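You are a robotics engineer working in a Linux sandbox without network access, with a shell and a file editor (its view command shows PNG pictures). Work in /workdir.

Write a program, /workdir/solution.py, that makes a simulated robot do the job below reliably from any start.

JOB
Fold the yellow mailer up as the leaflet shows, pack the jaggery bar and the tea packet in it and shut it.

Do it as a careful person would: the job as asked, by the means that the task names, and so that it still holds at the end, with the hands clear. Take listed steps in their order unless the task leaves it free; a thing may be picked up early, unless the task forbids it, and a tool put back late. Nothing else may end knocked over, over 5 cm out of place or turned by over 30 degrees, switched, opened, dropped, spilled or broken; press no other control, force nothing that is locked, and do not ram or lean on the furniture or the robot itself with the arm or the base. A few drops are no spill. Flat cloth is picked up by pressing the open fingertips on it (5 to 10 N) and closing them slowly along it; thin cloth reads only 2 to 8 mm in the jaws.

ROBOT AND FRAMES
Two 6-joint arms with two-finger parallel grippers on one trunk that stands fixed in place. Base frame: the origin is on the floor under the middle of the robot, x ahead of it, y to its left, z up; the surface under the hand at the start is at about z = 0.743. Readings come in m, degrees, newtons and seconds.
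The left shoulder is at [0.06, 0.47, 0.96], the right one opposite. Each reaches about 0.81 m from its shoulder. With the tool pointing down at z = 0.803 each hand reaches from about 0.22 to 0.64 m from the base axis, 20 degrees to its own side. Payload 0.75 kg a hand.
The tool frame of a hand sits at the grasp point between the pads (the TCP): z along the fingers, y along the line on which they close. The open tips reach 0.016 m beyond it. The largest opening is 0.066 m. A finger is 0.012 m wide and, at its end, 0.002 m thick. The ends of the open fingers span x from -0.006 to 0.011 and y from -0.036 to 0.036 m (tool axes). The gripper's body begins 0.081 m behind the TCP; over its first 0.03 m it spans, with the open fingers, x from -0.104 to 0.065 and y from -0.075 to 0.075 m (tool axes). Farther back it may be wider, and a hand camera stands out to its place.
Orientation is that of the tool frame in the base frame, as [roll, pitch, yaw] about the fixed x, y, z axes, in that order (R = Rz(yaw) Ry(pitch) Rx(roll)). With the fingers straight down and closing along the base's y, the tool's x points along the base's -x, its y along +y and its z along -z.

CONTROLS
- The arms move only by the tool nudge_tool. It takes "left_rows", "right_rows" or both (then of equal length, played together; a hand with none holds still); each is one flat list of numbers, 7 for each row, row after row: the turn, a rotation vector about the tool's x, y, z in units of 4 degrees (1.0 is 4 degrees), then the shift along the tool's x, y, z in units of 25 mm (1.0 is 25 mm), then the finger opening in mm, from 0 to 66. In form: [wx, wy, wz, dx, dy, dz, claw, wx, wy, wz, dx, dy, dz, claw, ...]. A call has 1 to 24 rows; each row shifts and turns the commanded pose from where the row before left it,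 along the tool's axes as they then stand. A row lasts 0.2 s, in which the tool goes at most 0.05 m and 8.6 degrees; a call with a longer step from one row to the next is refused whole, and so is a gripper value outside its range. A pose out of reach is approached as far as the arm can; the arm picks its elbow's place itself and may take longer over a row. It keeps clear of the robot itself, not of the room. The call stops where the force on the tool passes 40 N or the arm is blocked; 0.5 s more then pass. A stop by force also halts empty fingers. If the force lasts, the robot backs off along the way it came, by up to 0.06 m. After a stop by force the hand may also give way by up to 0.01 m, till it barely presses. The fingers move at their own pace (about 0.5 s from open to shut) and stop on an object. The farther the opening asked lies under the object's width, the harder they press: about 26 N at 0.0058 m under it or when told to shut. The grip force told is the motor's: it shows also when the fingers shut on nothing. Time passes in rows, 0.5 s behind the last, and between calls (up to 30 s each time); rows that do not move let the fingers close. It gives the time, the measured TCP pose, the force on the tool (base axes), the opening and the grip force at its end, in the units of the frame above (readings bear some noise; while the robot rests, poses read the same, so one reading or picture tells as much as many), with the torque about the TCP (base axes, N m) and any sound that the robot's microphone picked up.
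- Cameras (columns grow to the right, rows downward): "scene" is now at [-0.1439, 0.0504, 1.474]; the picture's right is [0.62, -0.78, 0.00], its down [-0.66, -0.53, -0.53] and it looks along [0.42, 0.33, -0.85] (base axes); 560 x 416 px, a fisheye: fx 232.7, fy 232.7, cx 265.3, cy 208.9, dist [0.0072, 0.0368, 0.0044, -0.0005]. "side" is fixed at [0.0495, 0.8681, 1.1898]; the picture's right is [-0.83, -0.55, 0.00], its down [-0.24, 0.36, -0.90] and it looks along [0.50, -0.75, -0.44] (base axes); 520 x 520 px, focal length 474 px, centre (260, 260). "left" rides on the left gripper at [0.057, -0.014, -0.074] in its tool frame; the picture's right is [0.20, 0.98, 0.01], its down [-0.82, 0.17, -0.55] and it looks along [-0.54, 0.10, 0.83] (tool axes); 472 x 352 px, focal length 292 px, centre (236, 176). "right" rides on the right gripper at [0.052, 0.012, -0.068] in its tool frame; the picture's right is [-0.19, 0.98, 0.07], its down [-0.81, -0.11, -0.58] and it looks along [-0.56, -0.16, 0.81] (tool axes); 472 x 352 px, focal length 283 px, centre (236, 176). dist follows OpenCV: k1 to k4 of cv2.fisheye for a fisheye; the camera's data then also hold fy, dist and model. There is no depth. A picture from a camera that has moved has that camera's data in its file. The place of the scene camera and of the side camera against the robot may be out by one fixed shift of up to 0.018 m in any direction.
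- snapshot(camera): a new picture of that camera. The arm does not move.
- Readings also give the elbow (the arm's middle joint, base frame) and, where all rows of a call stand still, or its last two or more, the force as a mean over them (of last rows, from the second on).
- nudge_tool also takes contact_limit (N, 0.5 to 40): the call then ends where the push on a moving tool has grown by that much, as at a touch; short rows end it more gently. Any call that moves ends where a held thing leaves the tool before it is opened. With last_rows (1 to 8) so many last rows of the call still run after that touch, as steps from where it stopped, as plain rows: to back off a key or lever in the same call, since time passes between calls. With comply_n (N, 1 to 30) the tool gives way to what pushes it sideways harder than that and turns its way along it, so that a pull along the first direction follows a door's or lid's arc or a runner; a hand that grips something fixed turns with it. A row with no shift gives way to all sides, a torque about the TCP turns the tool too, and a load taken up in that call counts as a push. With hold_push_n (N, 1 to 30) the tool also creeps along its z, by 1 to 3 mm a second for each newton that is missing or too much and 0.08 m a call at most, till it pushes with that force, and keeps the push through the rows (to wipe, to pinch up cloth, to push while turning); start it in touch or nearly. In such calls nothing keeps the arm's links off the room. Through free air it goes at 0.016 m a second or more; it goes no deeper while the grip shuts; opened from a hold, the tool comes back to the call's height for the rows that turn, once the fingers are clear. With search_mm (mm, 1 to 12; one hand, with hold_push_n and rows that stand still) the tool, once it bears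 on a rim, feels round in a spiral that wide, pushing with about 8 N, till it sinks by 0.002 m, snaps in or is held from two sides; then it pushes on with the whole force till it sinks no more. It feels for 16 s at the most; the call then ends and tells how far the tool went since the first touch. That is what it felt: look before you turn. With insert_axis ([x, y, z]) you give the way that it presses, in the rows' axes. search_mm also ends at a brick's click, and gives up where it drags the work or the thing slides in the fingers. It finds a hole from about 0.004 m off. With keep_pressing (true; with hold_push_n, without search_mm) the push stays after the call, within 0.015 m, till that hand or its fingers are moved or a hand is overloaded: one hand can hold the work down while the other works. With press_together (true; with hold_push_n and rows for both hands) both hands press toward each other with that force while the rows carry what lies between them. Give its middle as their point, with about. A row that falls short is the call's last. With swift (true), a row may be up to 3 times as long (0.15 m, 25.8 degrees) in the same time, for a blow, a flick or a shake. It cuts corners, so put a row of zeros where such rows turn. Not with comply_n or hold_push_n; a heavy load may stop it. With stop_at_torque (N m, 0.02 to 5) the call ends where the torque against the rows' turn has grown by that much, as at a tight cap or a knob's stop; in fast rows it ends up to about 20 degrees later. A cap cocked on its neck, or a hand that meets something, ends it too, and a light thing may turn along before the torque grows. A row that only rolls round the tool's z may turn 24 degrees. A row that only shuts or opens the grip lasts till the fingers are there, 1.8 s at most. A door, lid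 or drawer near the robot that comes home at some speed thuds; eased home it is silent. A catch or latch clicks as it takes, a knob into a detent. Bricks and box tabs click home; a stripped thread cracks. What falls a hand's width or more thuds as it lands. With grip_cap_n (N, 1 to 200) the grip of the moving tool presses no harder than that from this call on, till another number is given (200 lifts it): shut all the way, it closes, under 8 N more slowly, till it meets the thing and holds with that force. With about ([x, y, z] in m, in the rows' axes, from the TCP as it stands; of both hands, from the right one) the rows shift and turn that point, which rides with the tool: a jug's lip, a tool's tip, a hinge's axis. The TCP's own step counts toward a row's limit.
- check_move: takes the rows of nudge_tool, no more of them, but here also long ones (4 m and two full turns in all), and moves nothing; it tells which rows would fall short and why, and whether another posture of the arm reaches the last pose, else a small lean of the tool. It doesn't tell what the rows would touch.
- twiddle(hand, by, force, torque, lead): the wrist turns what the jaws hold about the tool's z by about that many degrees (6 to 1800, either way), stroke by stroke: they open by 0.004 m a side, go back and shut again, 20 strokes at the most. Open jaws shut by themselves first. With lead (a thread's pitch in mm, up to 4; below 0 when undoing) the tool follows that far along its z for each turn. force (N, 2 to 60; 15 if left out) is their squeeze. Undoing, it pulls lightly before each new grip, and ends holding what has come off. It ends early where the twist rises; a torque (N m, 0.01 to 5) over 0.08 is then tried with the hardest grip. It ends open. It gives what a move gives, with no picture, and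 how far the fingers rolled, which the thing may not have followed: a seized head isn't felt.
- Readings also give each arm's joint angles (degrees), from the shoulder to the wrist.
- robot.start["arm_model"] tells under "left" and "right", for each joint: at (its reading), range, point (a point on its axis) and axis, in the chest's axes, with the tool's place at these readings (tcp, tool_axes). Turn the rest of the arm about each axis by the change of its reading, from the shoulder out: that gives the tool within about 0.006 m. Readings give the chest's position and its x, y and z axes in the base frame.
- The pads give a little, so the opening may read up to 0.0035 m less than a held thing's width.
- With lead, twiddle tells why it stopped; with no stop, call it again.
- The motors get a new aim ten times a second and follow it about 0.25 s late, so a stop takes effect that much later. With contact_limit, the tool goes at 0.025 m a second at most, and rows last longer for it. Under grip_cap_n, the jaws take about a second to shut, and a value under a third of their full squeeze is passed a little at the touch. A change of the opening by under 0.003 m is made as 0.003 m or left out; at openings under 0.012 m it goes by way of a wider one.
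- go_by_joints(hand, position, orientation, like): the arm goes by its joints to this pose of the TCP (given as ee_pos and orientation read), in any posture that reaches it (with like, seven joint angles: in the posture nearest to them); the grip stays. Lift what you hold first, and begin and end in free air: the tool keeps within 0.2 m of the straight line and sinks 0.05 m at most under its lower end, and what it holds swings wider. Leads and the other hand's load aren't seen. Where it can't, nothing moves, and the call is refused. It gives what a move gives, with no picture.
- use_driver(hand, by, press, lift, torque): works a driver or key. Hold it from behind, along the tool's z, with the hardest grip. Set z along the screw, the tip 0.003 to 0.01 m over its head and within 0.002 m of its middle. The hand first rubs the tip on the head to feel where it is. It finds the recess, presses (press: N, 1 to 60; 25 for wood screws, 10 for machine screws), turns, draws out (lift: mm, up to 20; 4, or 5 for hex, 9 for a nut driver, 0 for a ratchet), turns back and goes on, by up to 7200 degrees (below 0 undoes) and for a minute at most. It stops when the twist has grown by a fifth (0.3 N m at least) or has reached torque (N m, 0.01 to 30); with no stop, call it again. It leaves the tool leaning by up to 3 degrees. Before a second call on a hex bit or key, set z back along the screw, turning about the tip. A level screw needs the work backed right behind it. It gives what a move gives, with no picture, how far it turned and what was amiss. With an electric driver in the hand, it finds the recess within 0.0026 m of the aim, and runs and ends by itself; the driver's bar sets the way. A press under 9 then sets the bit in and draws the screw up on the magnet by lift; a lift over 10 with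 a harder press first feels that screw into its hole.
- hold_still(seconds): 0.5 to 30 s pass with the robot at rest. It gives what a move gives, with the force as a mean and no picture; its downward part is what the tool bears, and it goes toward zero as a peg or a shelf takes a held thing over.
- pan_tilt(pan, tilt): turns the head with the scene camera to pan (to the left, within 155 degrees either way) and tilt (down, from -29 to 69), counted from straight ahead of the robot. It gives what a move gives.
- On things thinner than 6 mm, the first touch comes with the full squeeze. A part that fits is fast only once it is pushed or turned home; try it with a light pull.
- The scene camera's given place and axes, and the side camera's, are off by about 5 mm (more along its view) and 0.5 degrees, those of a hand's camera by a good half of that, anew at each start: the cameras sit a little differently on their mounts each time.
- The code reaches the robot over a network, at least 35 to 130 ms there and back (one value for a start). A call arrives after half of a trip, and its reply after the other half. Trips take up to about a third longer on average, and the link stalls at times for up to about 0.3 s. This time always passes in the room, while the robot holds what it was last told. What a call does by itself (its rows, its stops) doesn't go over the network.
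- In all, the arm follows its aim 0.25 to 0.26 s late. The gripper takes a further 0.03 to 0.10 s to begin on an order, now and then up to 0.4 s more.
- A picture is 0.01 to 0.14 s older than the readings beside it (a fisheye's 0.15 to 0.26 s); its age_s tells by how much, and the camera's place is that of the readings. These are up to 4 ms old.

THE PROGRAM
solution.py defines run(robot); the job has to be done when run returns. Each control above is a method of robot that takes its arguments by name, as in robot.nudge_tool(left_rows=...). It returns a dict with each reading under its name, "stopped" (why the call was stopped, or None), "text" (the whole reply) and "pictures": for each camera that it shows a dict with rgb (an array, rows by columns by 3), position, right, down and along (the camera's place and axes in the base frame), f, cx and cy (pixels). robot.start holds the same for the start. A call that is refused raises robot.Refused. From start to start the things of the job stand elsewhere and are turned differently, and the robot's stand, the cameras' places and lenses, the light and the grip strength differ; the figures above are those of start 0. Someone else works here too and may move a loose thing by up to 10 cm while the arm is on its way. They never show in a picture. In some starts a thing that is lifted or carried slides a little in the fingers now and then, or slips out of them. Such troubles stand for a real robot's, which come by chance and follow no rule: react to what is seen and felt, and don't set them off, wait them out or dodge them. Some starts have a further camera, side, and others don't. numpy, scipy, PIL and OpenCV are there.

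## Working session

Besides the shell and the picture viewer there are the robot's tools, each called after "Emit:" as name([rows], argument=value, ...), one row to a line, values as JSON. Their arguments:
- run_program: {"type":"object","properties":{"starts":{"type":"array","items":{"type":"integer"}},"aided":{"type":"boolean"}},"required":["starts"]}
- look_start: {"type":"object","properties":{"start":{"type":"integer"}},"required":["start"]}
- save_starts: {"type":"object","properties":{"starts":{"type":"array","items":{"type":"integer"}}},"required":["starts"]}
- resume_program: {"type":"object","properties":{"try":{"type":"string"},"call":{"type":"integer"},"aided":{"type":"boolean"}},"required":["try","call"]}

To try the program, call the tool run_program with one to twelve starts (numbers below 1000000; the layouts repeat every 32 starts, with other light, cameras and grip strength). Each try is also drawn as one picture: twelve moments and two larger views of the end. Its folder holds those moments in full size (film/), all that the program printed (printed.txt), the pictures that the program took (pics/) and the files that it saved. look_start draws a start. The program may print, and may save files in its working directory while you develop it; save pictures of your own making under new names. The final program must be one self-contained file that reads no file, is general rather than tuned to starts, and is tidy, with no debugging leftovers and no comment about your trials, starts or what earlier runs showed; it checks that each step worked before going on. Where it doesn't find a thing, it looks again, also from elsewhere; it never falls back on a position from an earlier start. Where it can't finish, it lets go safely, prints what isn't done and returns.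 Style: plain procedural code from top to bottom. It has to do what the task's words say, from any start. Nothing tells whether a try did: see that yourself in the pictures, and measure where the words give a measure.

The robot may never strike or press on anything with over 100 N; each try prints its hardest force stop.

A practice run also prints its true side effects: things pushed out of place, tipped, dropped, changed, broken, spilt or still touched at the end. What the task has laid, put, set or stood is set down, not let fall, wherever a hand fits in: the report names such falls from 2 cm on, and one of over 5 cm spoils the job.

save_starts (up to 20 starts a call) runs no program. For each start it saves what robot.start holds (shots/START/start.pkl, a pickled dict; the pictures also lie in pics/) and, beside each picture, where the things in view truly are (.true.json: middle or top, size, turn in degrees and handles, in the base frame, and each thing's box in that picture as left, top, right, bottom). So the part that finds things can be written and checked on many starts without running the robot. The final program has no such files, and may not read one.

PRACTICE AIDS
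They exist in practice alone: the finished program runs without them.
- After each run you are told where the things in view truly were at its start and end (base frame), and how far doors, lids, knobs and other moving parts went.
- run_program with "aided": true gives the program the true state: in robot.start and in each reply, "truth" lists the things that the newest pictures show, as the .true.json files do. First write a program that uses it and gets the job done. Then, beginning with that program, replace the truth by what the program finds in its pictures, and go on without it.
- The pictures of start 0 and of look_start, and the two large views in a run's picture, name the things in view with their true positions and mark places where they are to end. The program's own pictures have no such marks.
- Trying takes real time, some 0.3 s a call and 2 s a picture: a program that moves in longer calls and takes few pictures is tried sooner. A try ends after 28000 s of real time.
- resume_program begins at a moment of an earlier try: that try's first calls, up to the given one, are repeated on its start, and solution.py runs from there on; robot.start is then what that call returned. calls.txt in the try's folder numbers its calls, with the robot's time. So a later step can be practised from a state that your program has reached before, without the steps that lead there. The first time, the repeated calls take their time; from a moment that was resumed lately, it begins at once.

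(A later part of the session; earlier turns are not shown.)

View /tmp/m.png

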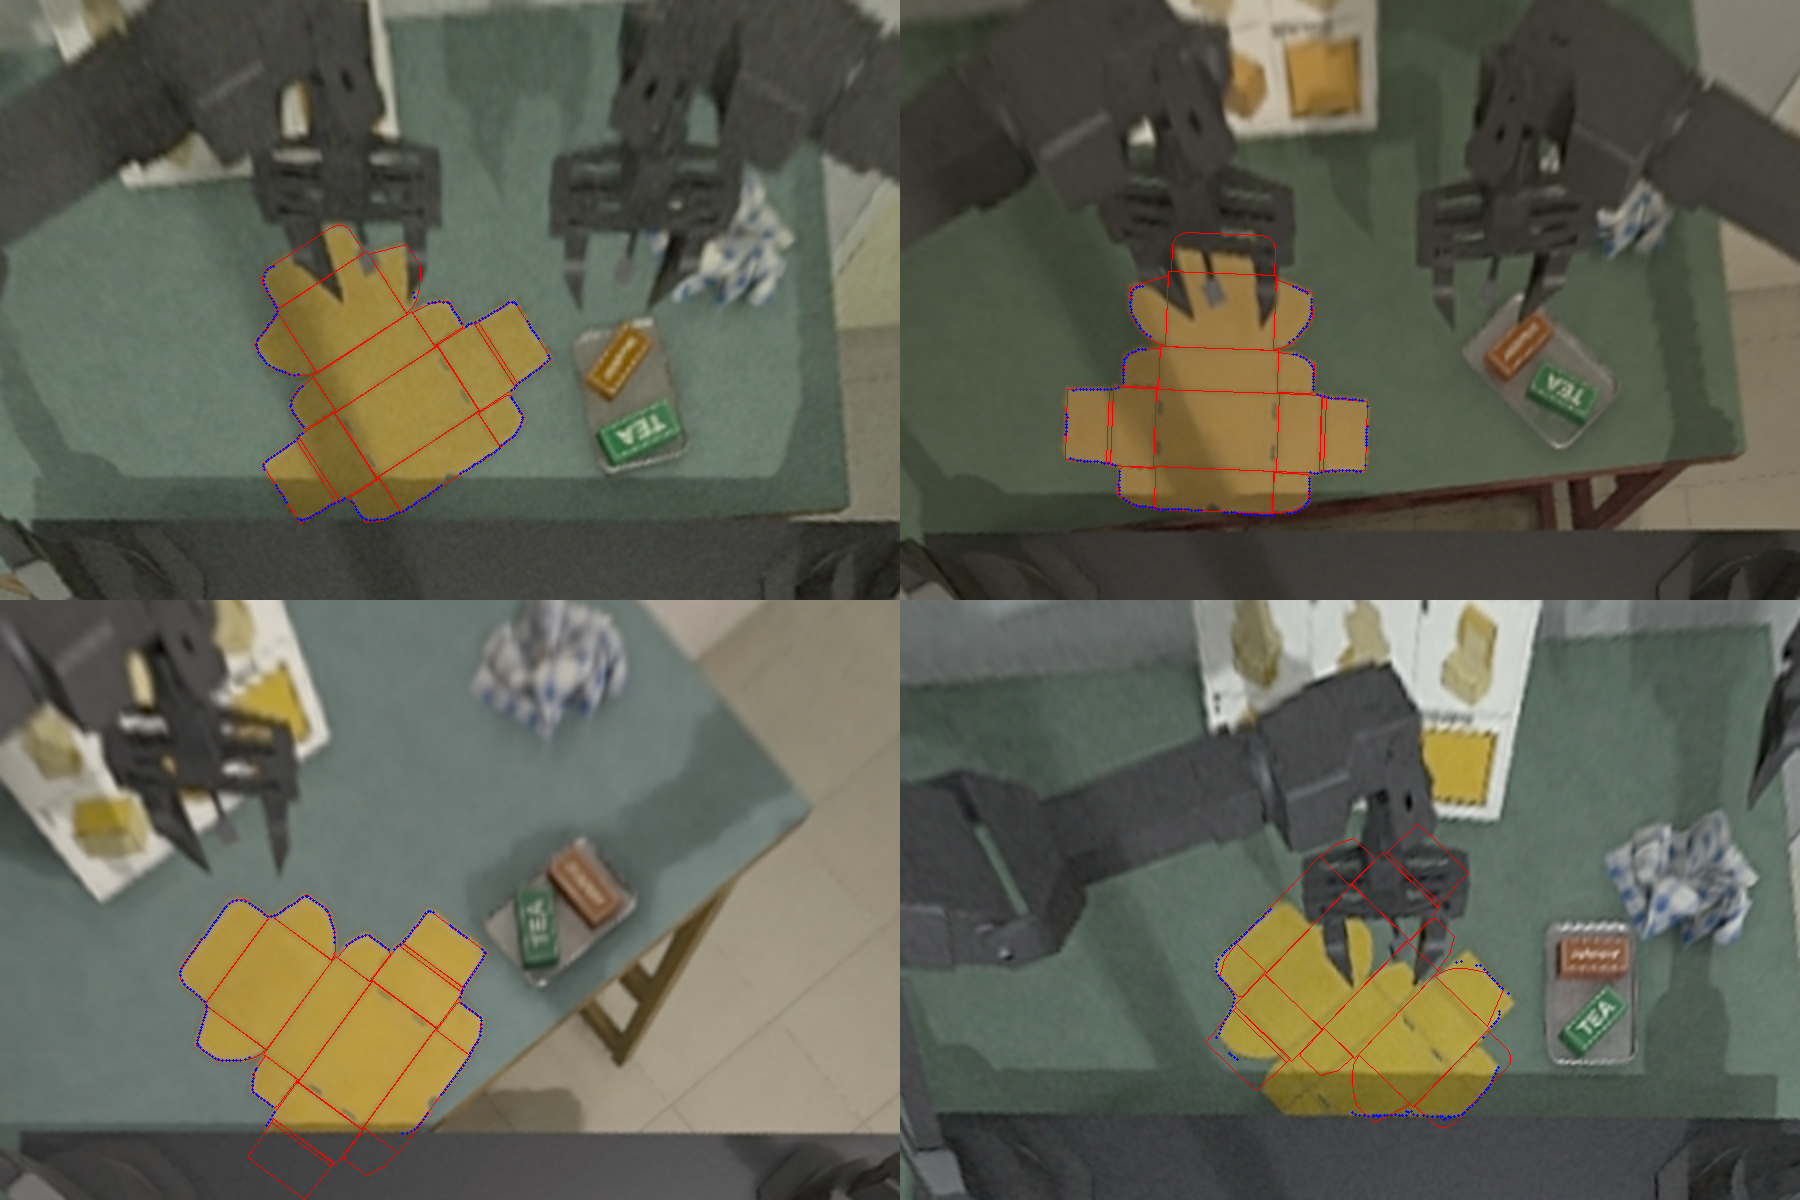

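```bash
cd /workdir; ls; ls src dev; wc -l src/*.py
```

```text
bak
dev
pics
runs
shots
solution.py
src
start0
dev:
b.sh
build.py
cal.pkl
cal1.py
cal2.py
cal3.py
cal4.py
calib.pkl
col.py
dbg.py
dry.py
e1.py
e2.py
e3.py
e3_053.py
e4.py
explib.py
fing.py
flat.py
flat2.py
geo.py
kin.py
last.sh
lay.py
m.png
m.py
m2.png
m3.png
mont.py
ns.py
o.sh
ov.py
rect.py
s2.py
s3.py
s4.py
servo.py
shape.py
top.py
util.py
vis.py
x.py

src:
a_kin.py
b_move.py
c_model.py
d_plan.py
e_see.py
f_ops.py
g_job.py
h_run.py
  152 src/a_kin.py
  156 src/b_move.py
   73 src/c_model.py
  145 src/d_plan.py
  247 src/e_see.py
  114 src/f_ops.py
  219 src/g_job.py
   11 src/h_run.py
 1117 total
```

```bash
cd /workdir; cat src/a_kin.py src/b_move.py src/c_model.py
```

```text
import numpy as np
import cv2
from scipy.ndimage import map_coordinates
from scipy.optimize import least_squares
from scipy.spatial import cKDTree
from scipy.spatial.transform import Rotation

# Lengths are in millimetres. The work frame is the base frame lifted so that the table top is z = 0.
# A hand's pose is that of the point between the ends of its fingers.

HANDS = ("left", "right")
SIDE = {"left": 1, "right": -1}
OTHER = {"left": "right", "right": "left"}
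UP = np.array([0.0, 0, 1])
UPPER_ARM = np.array([59.55, 0.0, 300.0])
FOREARM = 300.0
TCP_TO_TIP = 16.0
WRIST_TO_TIP = 199.7 + TCP_TO_TIP
JOINT_RANGE = np.radians([[-175, 175], [-104, 70], [20, 178], [-175, 175], [-105, 126], [-175, 175]])
LINK_TO_TOOL = np.array([[0.0, 0, 1], [0, 1, 0], [-1, 0, 0]])


class Trouble(Exception):
    """A step of the job could not be done."""


# ---------------------------------------------------------------- geometry

def rot_about(axis, angle):
    i, j = (axis + 1) % 3, (axis + 2) % 3
    R = np.zeros(np.shape(angle) + (3, 3))
    R[..., axis, axis] = 1
    R[..., i, i] = R[..., j, j] = np.cos(angle)
    R[..., j, i], R[..., i, j] = np.sin(angle), -np.sin(angle)
    return R


def rot_x(angle):
    return rot_about(0, angle)


def rot_y(angle):
    return rot_about(1, angle)


def rot_z(angle):
    return rot_about(2, angle)


def cos_sin(degrees):
    return np.cos(np.radians(degrees)), np.sin(np.radians(degrees))


def unit(v):
    v = np.asarray(v, float)
    return v / (np.linalg.norm(v, axis=-1, keepdims=True) + 1e-12)


def frame(p=(0, 0, 0), R=np.eye(3)):
    T = np.zeros(np.shape(p)[:-1] + (4, 4))
    T[..., :3, :3], T[..., :3, 3], T[..., 3, 3] = R, p, 1
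    return T


def inverse(T):
    return frame(-T[:3, :3].T @ T[:3, 3], T[:3, :3].T)


def apply(T, points):
    return np.asarray(points, float) @ T[:3, :3].T + T[:3, 3]


def turn(rotvec):
    return cv2.Rodrigues(np.asarray(rotvec, float))[0]


def turn_of(R):
    return Rotation.from_matrix(R).as_rotvec()


def small_move(x):
    """The frame of a shift (mm) and a rotation vector (degrees)."""
    return frame(x[:3], turn(np.radians(x[3:6])))


def flat_frame(x, y, heading):
    return frame((x, y, 0), rot_z(np.radians(heading)))


def heading_of(T):
    return np.degrees(np.arctan2(T[1, 0], T[0, 0]))


def blend(A, B, t):
    R = A[:3, :3] @ turn(turn_of(A[:3, :3].T @ B[:3, :3]) * t)
    return frame(A[:3, 3] * (1 - t) + B[:3, 3] * t, R)


def attitude(towards, tilt, roll):
    """Tool axes: the fingers lean `tilt` from straight down, pointing `towards` that heading.
    With no roll the jaws close level and the hand camera is on the side that they lean from."""
    down = np.diag([-1.0, 1, -1])
    return rot_z(np.radians(towards)) @ rot_y(-np.radians(tilt)) @ rot_z(np.radians(roll)) @ down


# ---------------------------------------------------------------- arm model

def shoulder(hand):
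    return np.array([60.2, SIDE[hand] * 470 - 0.1, 960.0])


def chain(hand, q):
    """The tip's pose in the base frame, with each joint's axis and a point on it. Also for many postures at once."""
    s = -SIDE[hand]
    R1 = rot_z(s * q[..., 0])
    R2 = R1 @ rot_y(q[..., 1])
    R3 = R2 @ rot_y(q[..., 2] - np.pi / 2)
    R4 = R3 @ rot_x(s * q[..., 3])
    R5 = R4 @ rot_y(q[..., 4])
    elbow = shoulder(hand) + R2 @ UPPER_ARM
    wrist = elbow + R3[..., 0] * FOREARM
    root = np.broadcast_to(shoulder(hand), wrist.shape)
    tip = frame(wrist + R5[..., 0] * WRIST_TO_TIP, R5 @ rot_x(s * q[..., 5]) @ LINK_TO_TOOL)
    axes = np.stack([s * R1[..., 2], R1[..., 1], R1[..., 1], s * R3[..., 0], R4[..., 1], s * R5[..., 0]], -2)
    return tip, axes, np.stack([root, root, elbow, wrist, wrist, wrist], -2)


def solve_arm(hand, T):
    """The two postures, wrist bent down and up, for tip poses in the base frame. Too far gives an elbow below 0."""
    s = -SIDE[hand]
    w = T[..., :3, 3] - T[..., :3, 2] * WRIST_TO_TIP - shoulder(hand)
    a, b, far = np.linalg.norm(UPPER_ARM), FOREARM, np.linalg.norm(w, axis=-1)
    d = np.clip(far, 10, a + b - 0.01)
    waist, r = np.arctan2(w[..., 1], w[..., 0]), np.hypot(w[..., 0], w[..., 1])
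    lift = (np.arctan2(r, w[..., 2]) - np.arccos((a * a + d * d - b * b) / (2 * a * d))
            - np.arctan2(UPPER_ARM[0], UPPER_ARM[2]))
    pitch = np.arctan2(-w[..., 2], r) + np.arccos((b * b + d * d - a * a) / (2 * b * d))
    elbow = np.where(far > d, -(far - d) / 200, pitch - lift + np.pi / 2)
    M = np.swapaxes(rot_z(waist) @ rot_y(pitch), -1, -2) @ T[..., :3, :3] @ LINK_TO_TOOL.T
    return np.array([np.stack([s * waist, lift, elbow, s * np.arctan2(f * M[..., 1, 0], -f * M[..., 2, 0]),
                               f * np.arccos(np.clip(M[..., 0, 0], -1, 1)),
                               s * np.arctan2(f * M[..., 0, 1], f * M[..., 0, 2])], -1) for f in (1, -1)])


def nearest(postures, near):
    return min(postures, key=lambda q: np.abs(q - near).sum())


def joint_margin(q):
    return np.degrees(min((q - JOINT_RANGE[:, 0]).min(), (JOINT_RANGE[:, 1] - q).min()))


# ---------------------------------------------------------------- moving

STICTION = np.radians([0.13, 1.05, 0.38, 0.15, 0.2, 0.15])
SAG = np.radians([0, 2.9, 0.9, 6.0, 3.3, 0]) / 1000
STIFFNESS = np.array([150.0, 265, 227, 78, 37, 10]) * 1000

state = {}
arms = {}


def call(name, **arguments):
    reply = getattr(state["robot"], name)(**arguments)
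    if "left_ee_pos" in reply:
        state["reading"] = reply
    return reply


def read_pose(hand):
    r = state["reading"]
    R = Rotation.from_euler("xyz", r[hand + "_orientation"], degrees=True).as_matrix()
    return frame(np.array(r[hand + "_ee_pos"]) * 1000 + R[:, 2] * TCP_TO_TIP, R)


def read_joints(hand):
    coarse = np.radians(np.delete(state["reading"][hand + "_joint angles"], 2))
    fine = nearest(solve_arm(hand, read_pose(hand)), coarse)
    return coarse if np.abs(fine - coarse).max() > np.radians(0.5) else fine


def pose_at(hand, q):
    return arms[hand]["base"] @ chain(hand, q + arms[hand]["offsets"])[0]


def postures_for(hand, T):
    return solve_arm(hand, inverse(arms[hand]["base"]) @ T) - arms[hand]["offsets"]


def joints_for(hand, T, near):
    return nearest(postures_for(hand, T), near)


def pose(hand):
    return pose_at(hand, read_joints(hand))


def force(hand):
    r = state["reading"]
    return np.array(r.get(hand + "_mean force", r[hand + "_ft_force"]))


def droop(hand, q):
    tip, axes, points = chain(hand, q)
    weight_at = tip[:3, 3] - tip[:3, 2] * 126
    return SAG * np.einsum("ij,ij->i", np.cross(weight_at - points, [0, 0, -1]), axes)


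def forget_aim(hand):
    arm, q = arms[hand], read_joints(hand)
    arm.update(q=q, goal=pose_at(hand, q), aim=chain(hand, q - droop(hand, q))[0], lead=np.zeros(6),
               push=np.zeros(3))


def rows_for(hand, steps):
    """Rows that lead through (joints, opening, push) steps, aiming ahead by what friction and load hold back."""
    arm, rows = arms[hand], []
    before = arm["q"] if arm["push"].any() else read_joints(hand)
    for q, opening, push in steps:
        moving = np.abs(q - before) > np.radians(0.06)
        arm["lead"] = np.where(moving, np.sign(q - before) * STICTION, arm["lead"])
        before = np.where(moving, q, before)
        tip, axes, points = chain(hand, q)
        strain = np.cross(axes, tip[:3, 3] - points) @ push / STIFFNESS
        aim = chain(hand, q + arm["lead"] - droop(hand, q) + strain)[0]
        step = inverse(arm["aim"]) @ aim
        excess = max(np.linalg.norm(step[:3, 3]) / 46, np.degrees(np.linalg.norm(turn_of(step[:3, :3]))) / 8.4, 1)
        step = blend(np.eye(4), step, 1 / excess)
        arm.update(aim=arm["aim"] @ step, q=q, opening=opening, push=np.asarray(push, float))
        step = frame((0, 0, TCP_TO_TIP)) @ step @ frame((0, 0, -TCP_TO_TIP))
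        rows += [*np.degrees(turn_of(step[:3, :3])) / 4, *step[:3, 3] / 25, np.clip(opening, 0, 66)]
    arm["goal"] = pose_at(hand, arm["q"])
    return [float(v) for v in rows]


def learn_aim(hand, gain):
    """What a free move fell short by is taken as an error in where the command was believed to be."""
    arm = arms[hand]
    miss = inverse(arm["goal"]) @ pose(hand)
    if np.linalg.norm(miss[:3, 3]) < 25:
        arm["aim"] = arm["aim"] @ blend(np.eye(4), miss, gain)


def play(tracks, free=False, **options):
    """Run the hands' steps together. Returns why the robot stopped, or None."""
    count = max(len(steps) for steps in tracks.values())
    tracks = {hand: steps + steps[-1:] * (count - len(steps)) for hand, steps in tracks.items()}
    for first in range(0, count, 24):
        rows = {hand + "_rows": rows_for(hand, steps[first:first + 24]) for hand, steps in tracks.items()}
        reply = call("nudge_tool", **rows, **options)
        if reply["stopped"] or "out of reach" in reply["text"]:
            for hand in HANDS if reply["stopped"] else tracks:
                forget_aim(hand)
            return reply["stopped"] or "out of reach"
    for hand in tracks:
        arm = arms[hand]
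        arm["q"] = joints_for(hand, arm["goal"], read_joints(hand))
        if free:
            learn_aim(hand, 0.5)
    return None


def line_steps(hand, way, speed):
    """Steps along straight lines through waypoints (pose, opening[, push])."""
    arm = arms[hand]
    T, q, opening, push = arm["goal"], arm["q"], arm["opening"], arm["push"]
    steps = []
    for point in way:
        goal, new_opening = point[:2]
        new_push = np.asarray(point[2], float) if len(point) > 2 else np.zeros(3)
        angle = np.degrees(np.linalg.norm(turn_of(T[:3, :3].T @ goal[:3, :3])))
        count = int(max(np.linalg.norm(goal[:3, 3] - T[:3, 3]) / (speed * 0.2), angle / 5)) + 1
        for i in range(1, count + 1):
            t = i / count
            q = joints_for(hand, blend(T, goal, t), q)
            if joint_margin(q) < 0:
                raise Trouble("a pose is out of the %s arm's reach" % hand)
            steps.append((q, opening + (new_opening - opening) * t, push + (new_push - push) * t))
        T, opening, push = goal, new_opening, new_push
    return steps


def joint_steps(hand, postures, opening):
    q, steps = arms[hand]["q"], []
    for goal in postures:
        marks = [chain(hand, q + (goal - q) * t)[0] for t in np.linspace(0, 1, 9)]
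        moves = [inverse(A) @ B for A, B in zip(marks, marks[1:])]
        count = int(8 * max(max(np.linalg.norm(M[:3, 3]) / 30, np.degrees(np.linalg.norm(turn_of(M[:3, :3]))) / 6.5)
                            for M in moves)) + 1
        count = max(count, int(np.degrees(np.abs(goal - q).max()) / 9) + 1)
        steps += [(q + (goal - q) * i / count, opening, np.zeros(3)) for i in range(1, count + 1)]
        q = goal
    return steps


def move(hand, way, speed=100, free=False, **options):
    return play({hand: line_steps(hand, way, speed)}, free, **options)


def settle(hand, within=0.8):
    """Repeat the aim in free air till the tip is there."""
    arm = arms[hand]
    for _ in range(4):
        if np.linalg.norm(pose(hand)[:3, 3] - arm["goal"][:3, 3]) < within:
            break
        play({hand: [(arm["q"], arm["opening"], np.zeros(3))]}, free=True)


# ---------------------------------------------------------------- the mailer

# The mailer's own frame: x from the front wall towards the lid, y to the left, origin under the floor's middle.
CARD = 3.0
HALF_DEPTH, HALF_WIDTH, WALL = 59.0, 93.3, 65.0
EAR_CREASE, TOP_CREASE, INNER_CREASE, WING_CREASE = 90.0, 158.3, 165.1, 82.0
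LID_CREASE, TUCK_CREASE = 124.2, 238.3


def mirrored(half):
    return half + [(x, -y) for x, y in half[::-1]]


def build_panels():
    """name -> (parent, point on the crease, axis of the fold, outline), all on the flat blank."""
    panels = {
        "floor": (None, (0, 0), (1, 0), mirrored([(-59, 93.3), (59, 93.3)])),
        "front": ("floor", (-59, 0), (0, 1), mirrored([(-123.3, 90), (-59, 90)])),
        "back": ("floor", (59, 0), (0, -1), mirrored([(59, 90), (LID_CREASE, 90)])),
        "lid": ("back", (LID_CREASE, 0), (0, -1), mirrored([(LID_CREASE, 82), (TUCK_CREASE, 82)])),
        "tuck": ("lid", (TUCK_CREASE, 0), (0, -1), mirrored(
            [(TUCK_CREASE, 78.4), (277, 78.4), (284.3, 76.8), (290.3, 73.2), (295.7, 67.2), (298.6, 57)])),
    }
    ear = [(61.3, 90), (61.3, 141), (65, 144.7), (105.3, 144.7), (119, 120), (121.3, 90)]
    wing = [(126, 82), (127.5, 92), (131, 99.5), (138.3, 110), (148.5, 120.2), (164.7, 132.2), (175.5, 138.7),
            (212.8, 138.7), (233, 82)]
    for side, s in SIDE.items():
        for name, parent, crease, outline in (
                ("outer", "floor", HALF_WIDTH, [(-59.7, 93.3), (-59.7, 158.7), (59.7, 158.7), (59.7, 93.3)]),
                ("top", side + " outer", TOP_CREASE, [(-55.5, 158.3), (-55.5, 165.1), (55.5, 165.1), (55.5, 158.3)]),
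                ("inner", side + " top", INNER_CREASE,
                 [(-55.3, 165.1), (-52.8, 228.3), (52.8, 228.3), (55.3, 165.1)]),
                ("front ear", "front", EAR_CREASE, [(-x, y) for x, y in ear]),
                ("back ear", "back", EAR_CREASE, ear),
                ("wing", "lid", WING_CREASE, wing)):
            panels[side + " " + name] = (parent, (0, s * crease), (s, 0), [(x, s * y) for x, y in outline])
    return {name: (parent, np.array([*point, CARD / 2]), np.array([*axis, 0.0]),
                   np.c_[outline, np.full(len(outline), CARD / 2)])
            for name, (parent, point, axis, outline) in panels.items()}


PANELS = build_panels()


def panel_frames(box, folds):
    """Where each panel of the flat blank has got to, for fold angles in degrees."""
    frames = {None: box}
    for name, (parent, point, axis, _) in PANELS.items():
        R = turn(axis * np.radians(folds.get(name, 0)))
        frames[name] = frames[parent] @ frame(point - R @ point, R)
    del frames[None]
    return frames


def build_rims():
    """Points along the rim of each panel, with their outward directions. The notch and the tabs are left out."""
    rims = {}
    for name, (_, _, _, outline) in PANELS.items():
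        points, outwards = [], []
        for a, b in zip(outline, np.roll(outline, -1, axis=0)):
            count, across = int(np.linalg.norm(b - a) / 5), unit(np.cross(b - a, UP))
            for t in (np.arange(count) + 0.5) / max(count, 1):
                p = a + (b - a) * t
                if not (p[0] < -120 and abs(p[1]) < 15) and not (abs(p[1]) > 227 and 16 < abs(p[0]) < 45):
                    points.append(p)
                    outwards.append(across * np.sign(across @ (p - outline.mean(axis=0))))
        rims[name] = np.array(points), np.array(outwards)
    return rims


RIMS = build_rims()
RIM_PANELS = np.concatenate([[i] * len(points) for i, (points, _) in enumerate(RIMS.values())])
RIM_POINTS, RIM_OUTWARDS = (np.vstack(part) for part in zip(*RIMS.values()))
```

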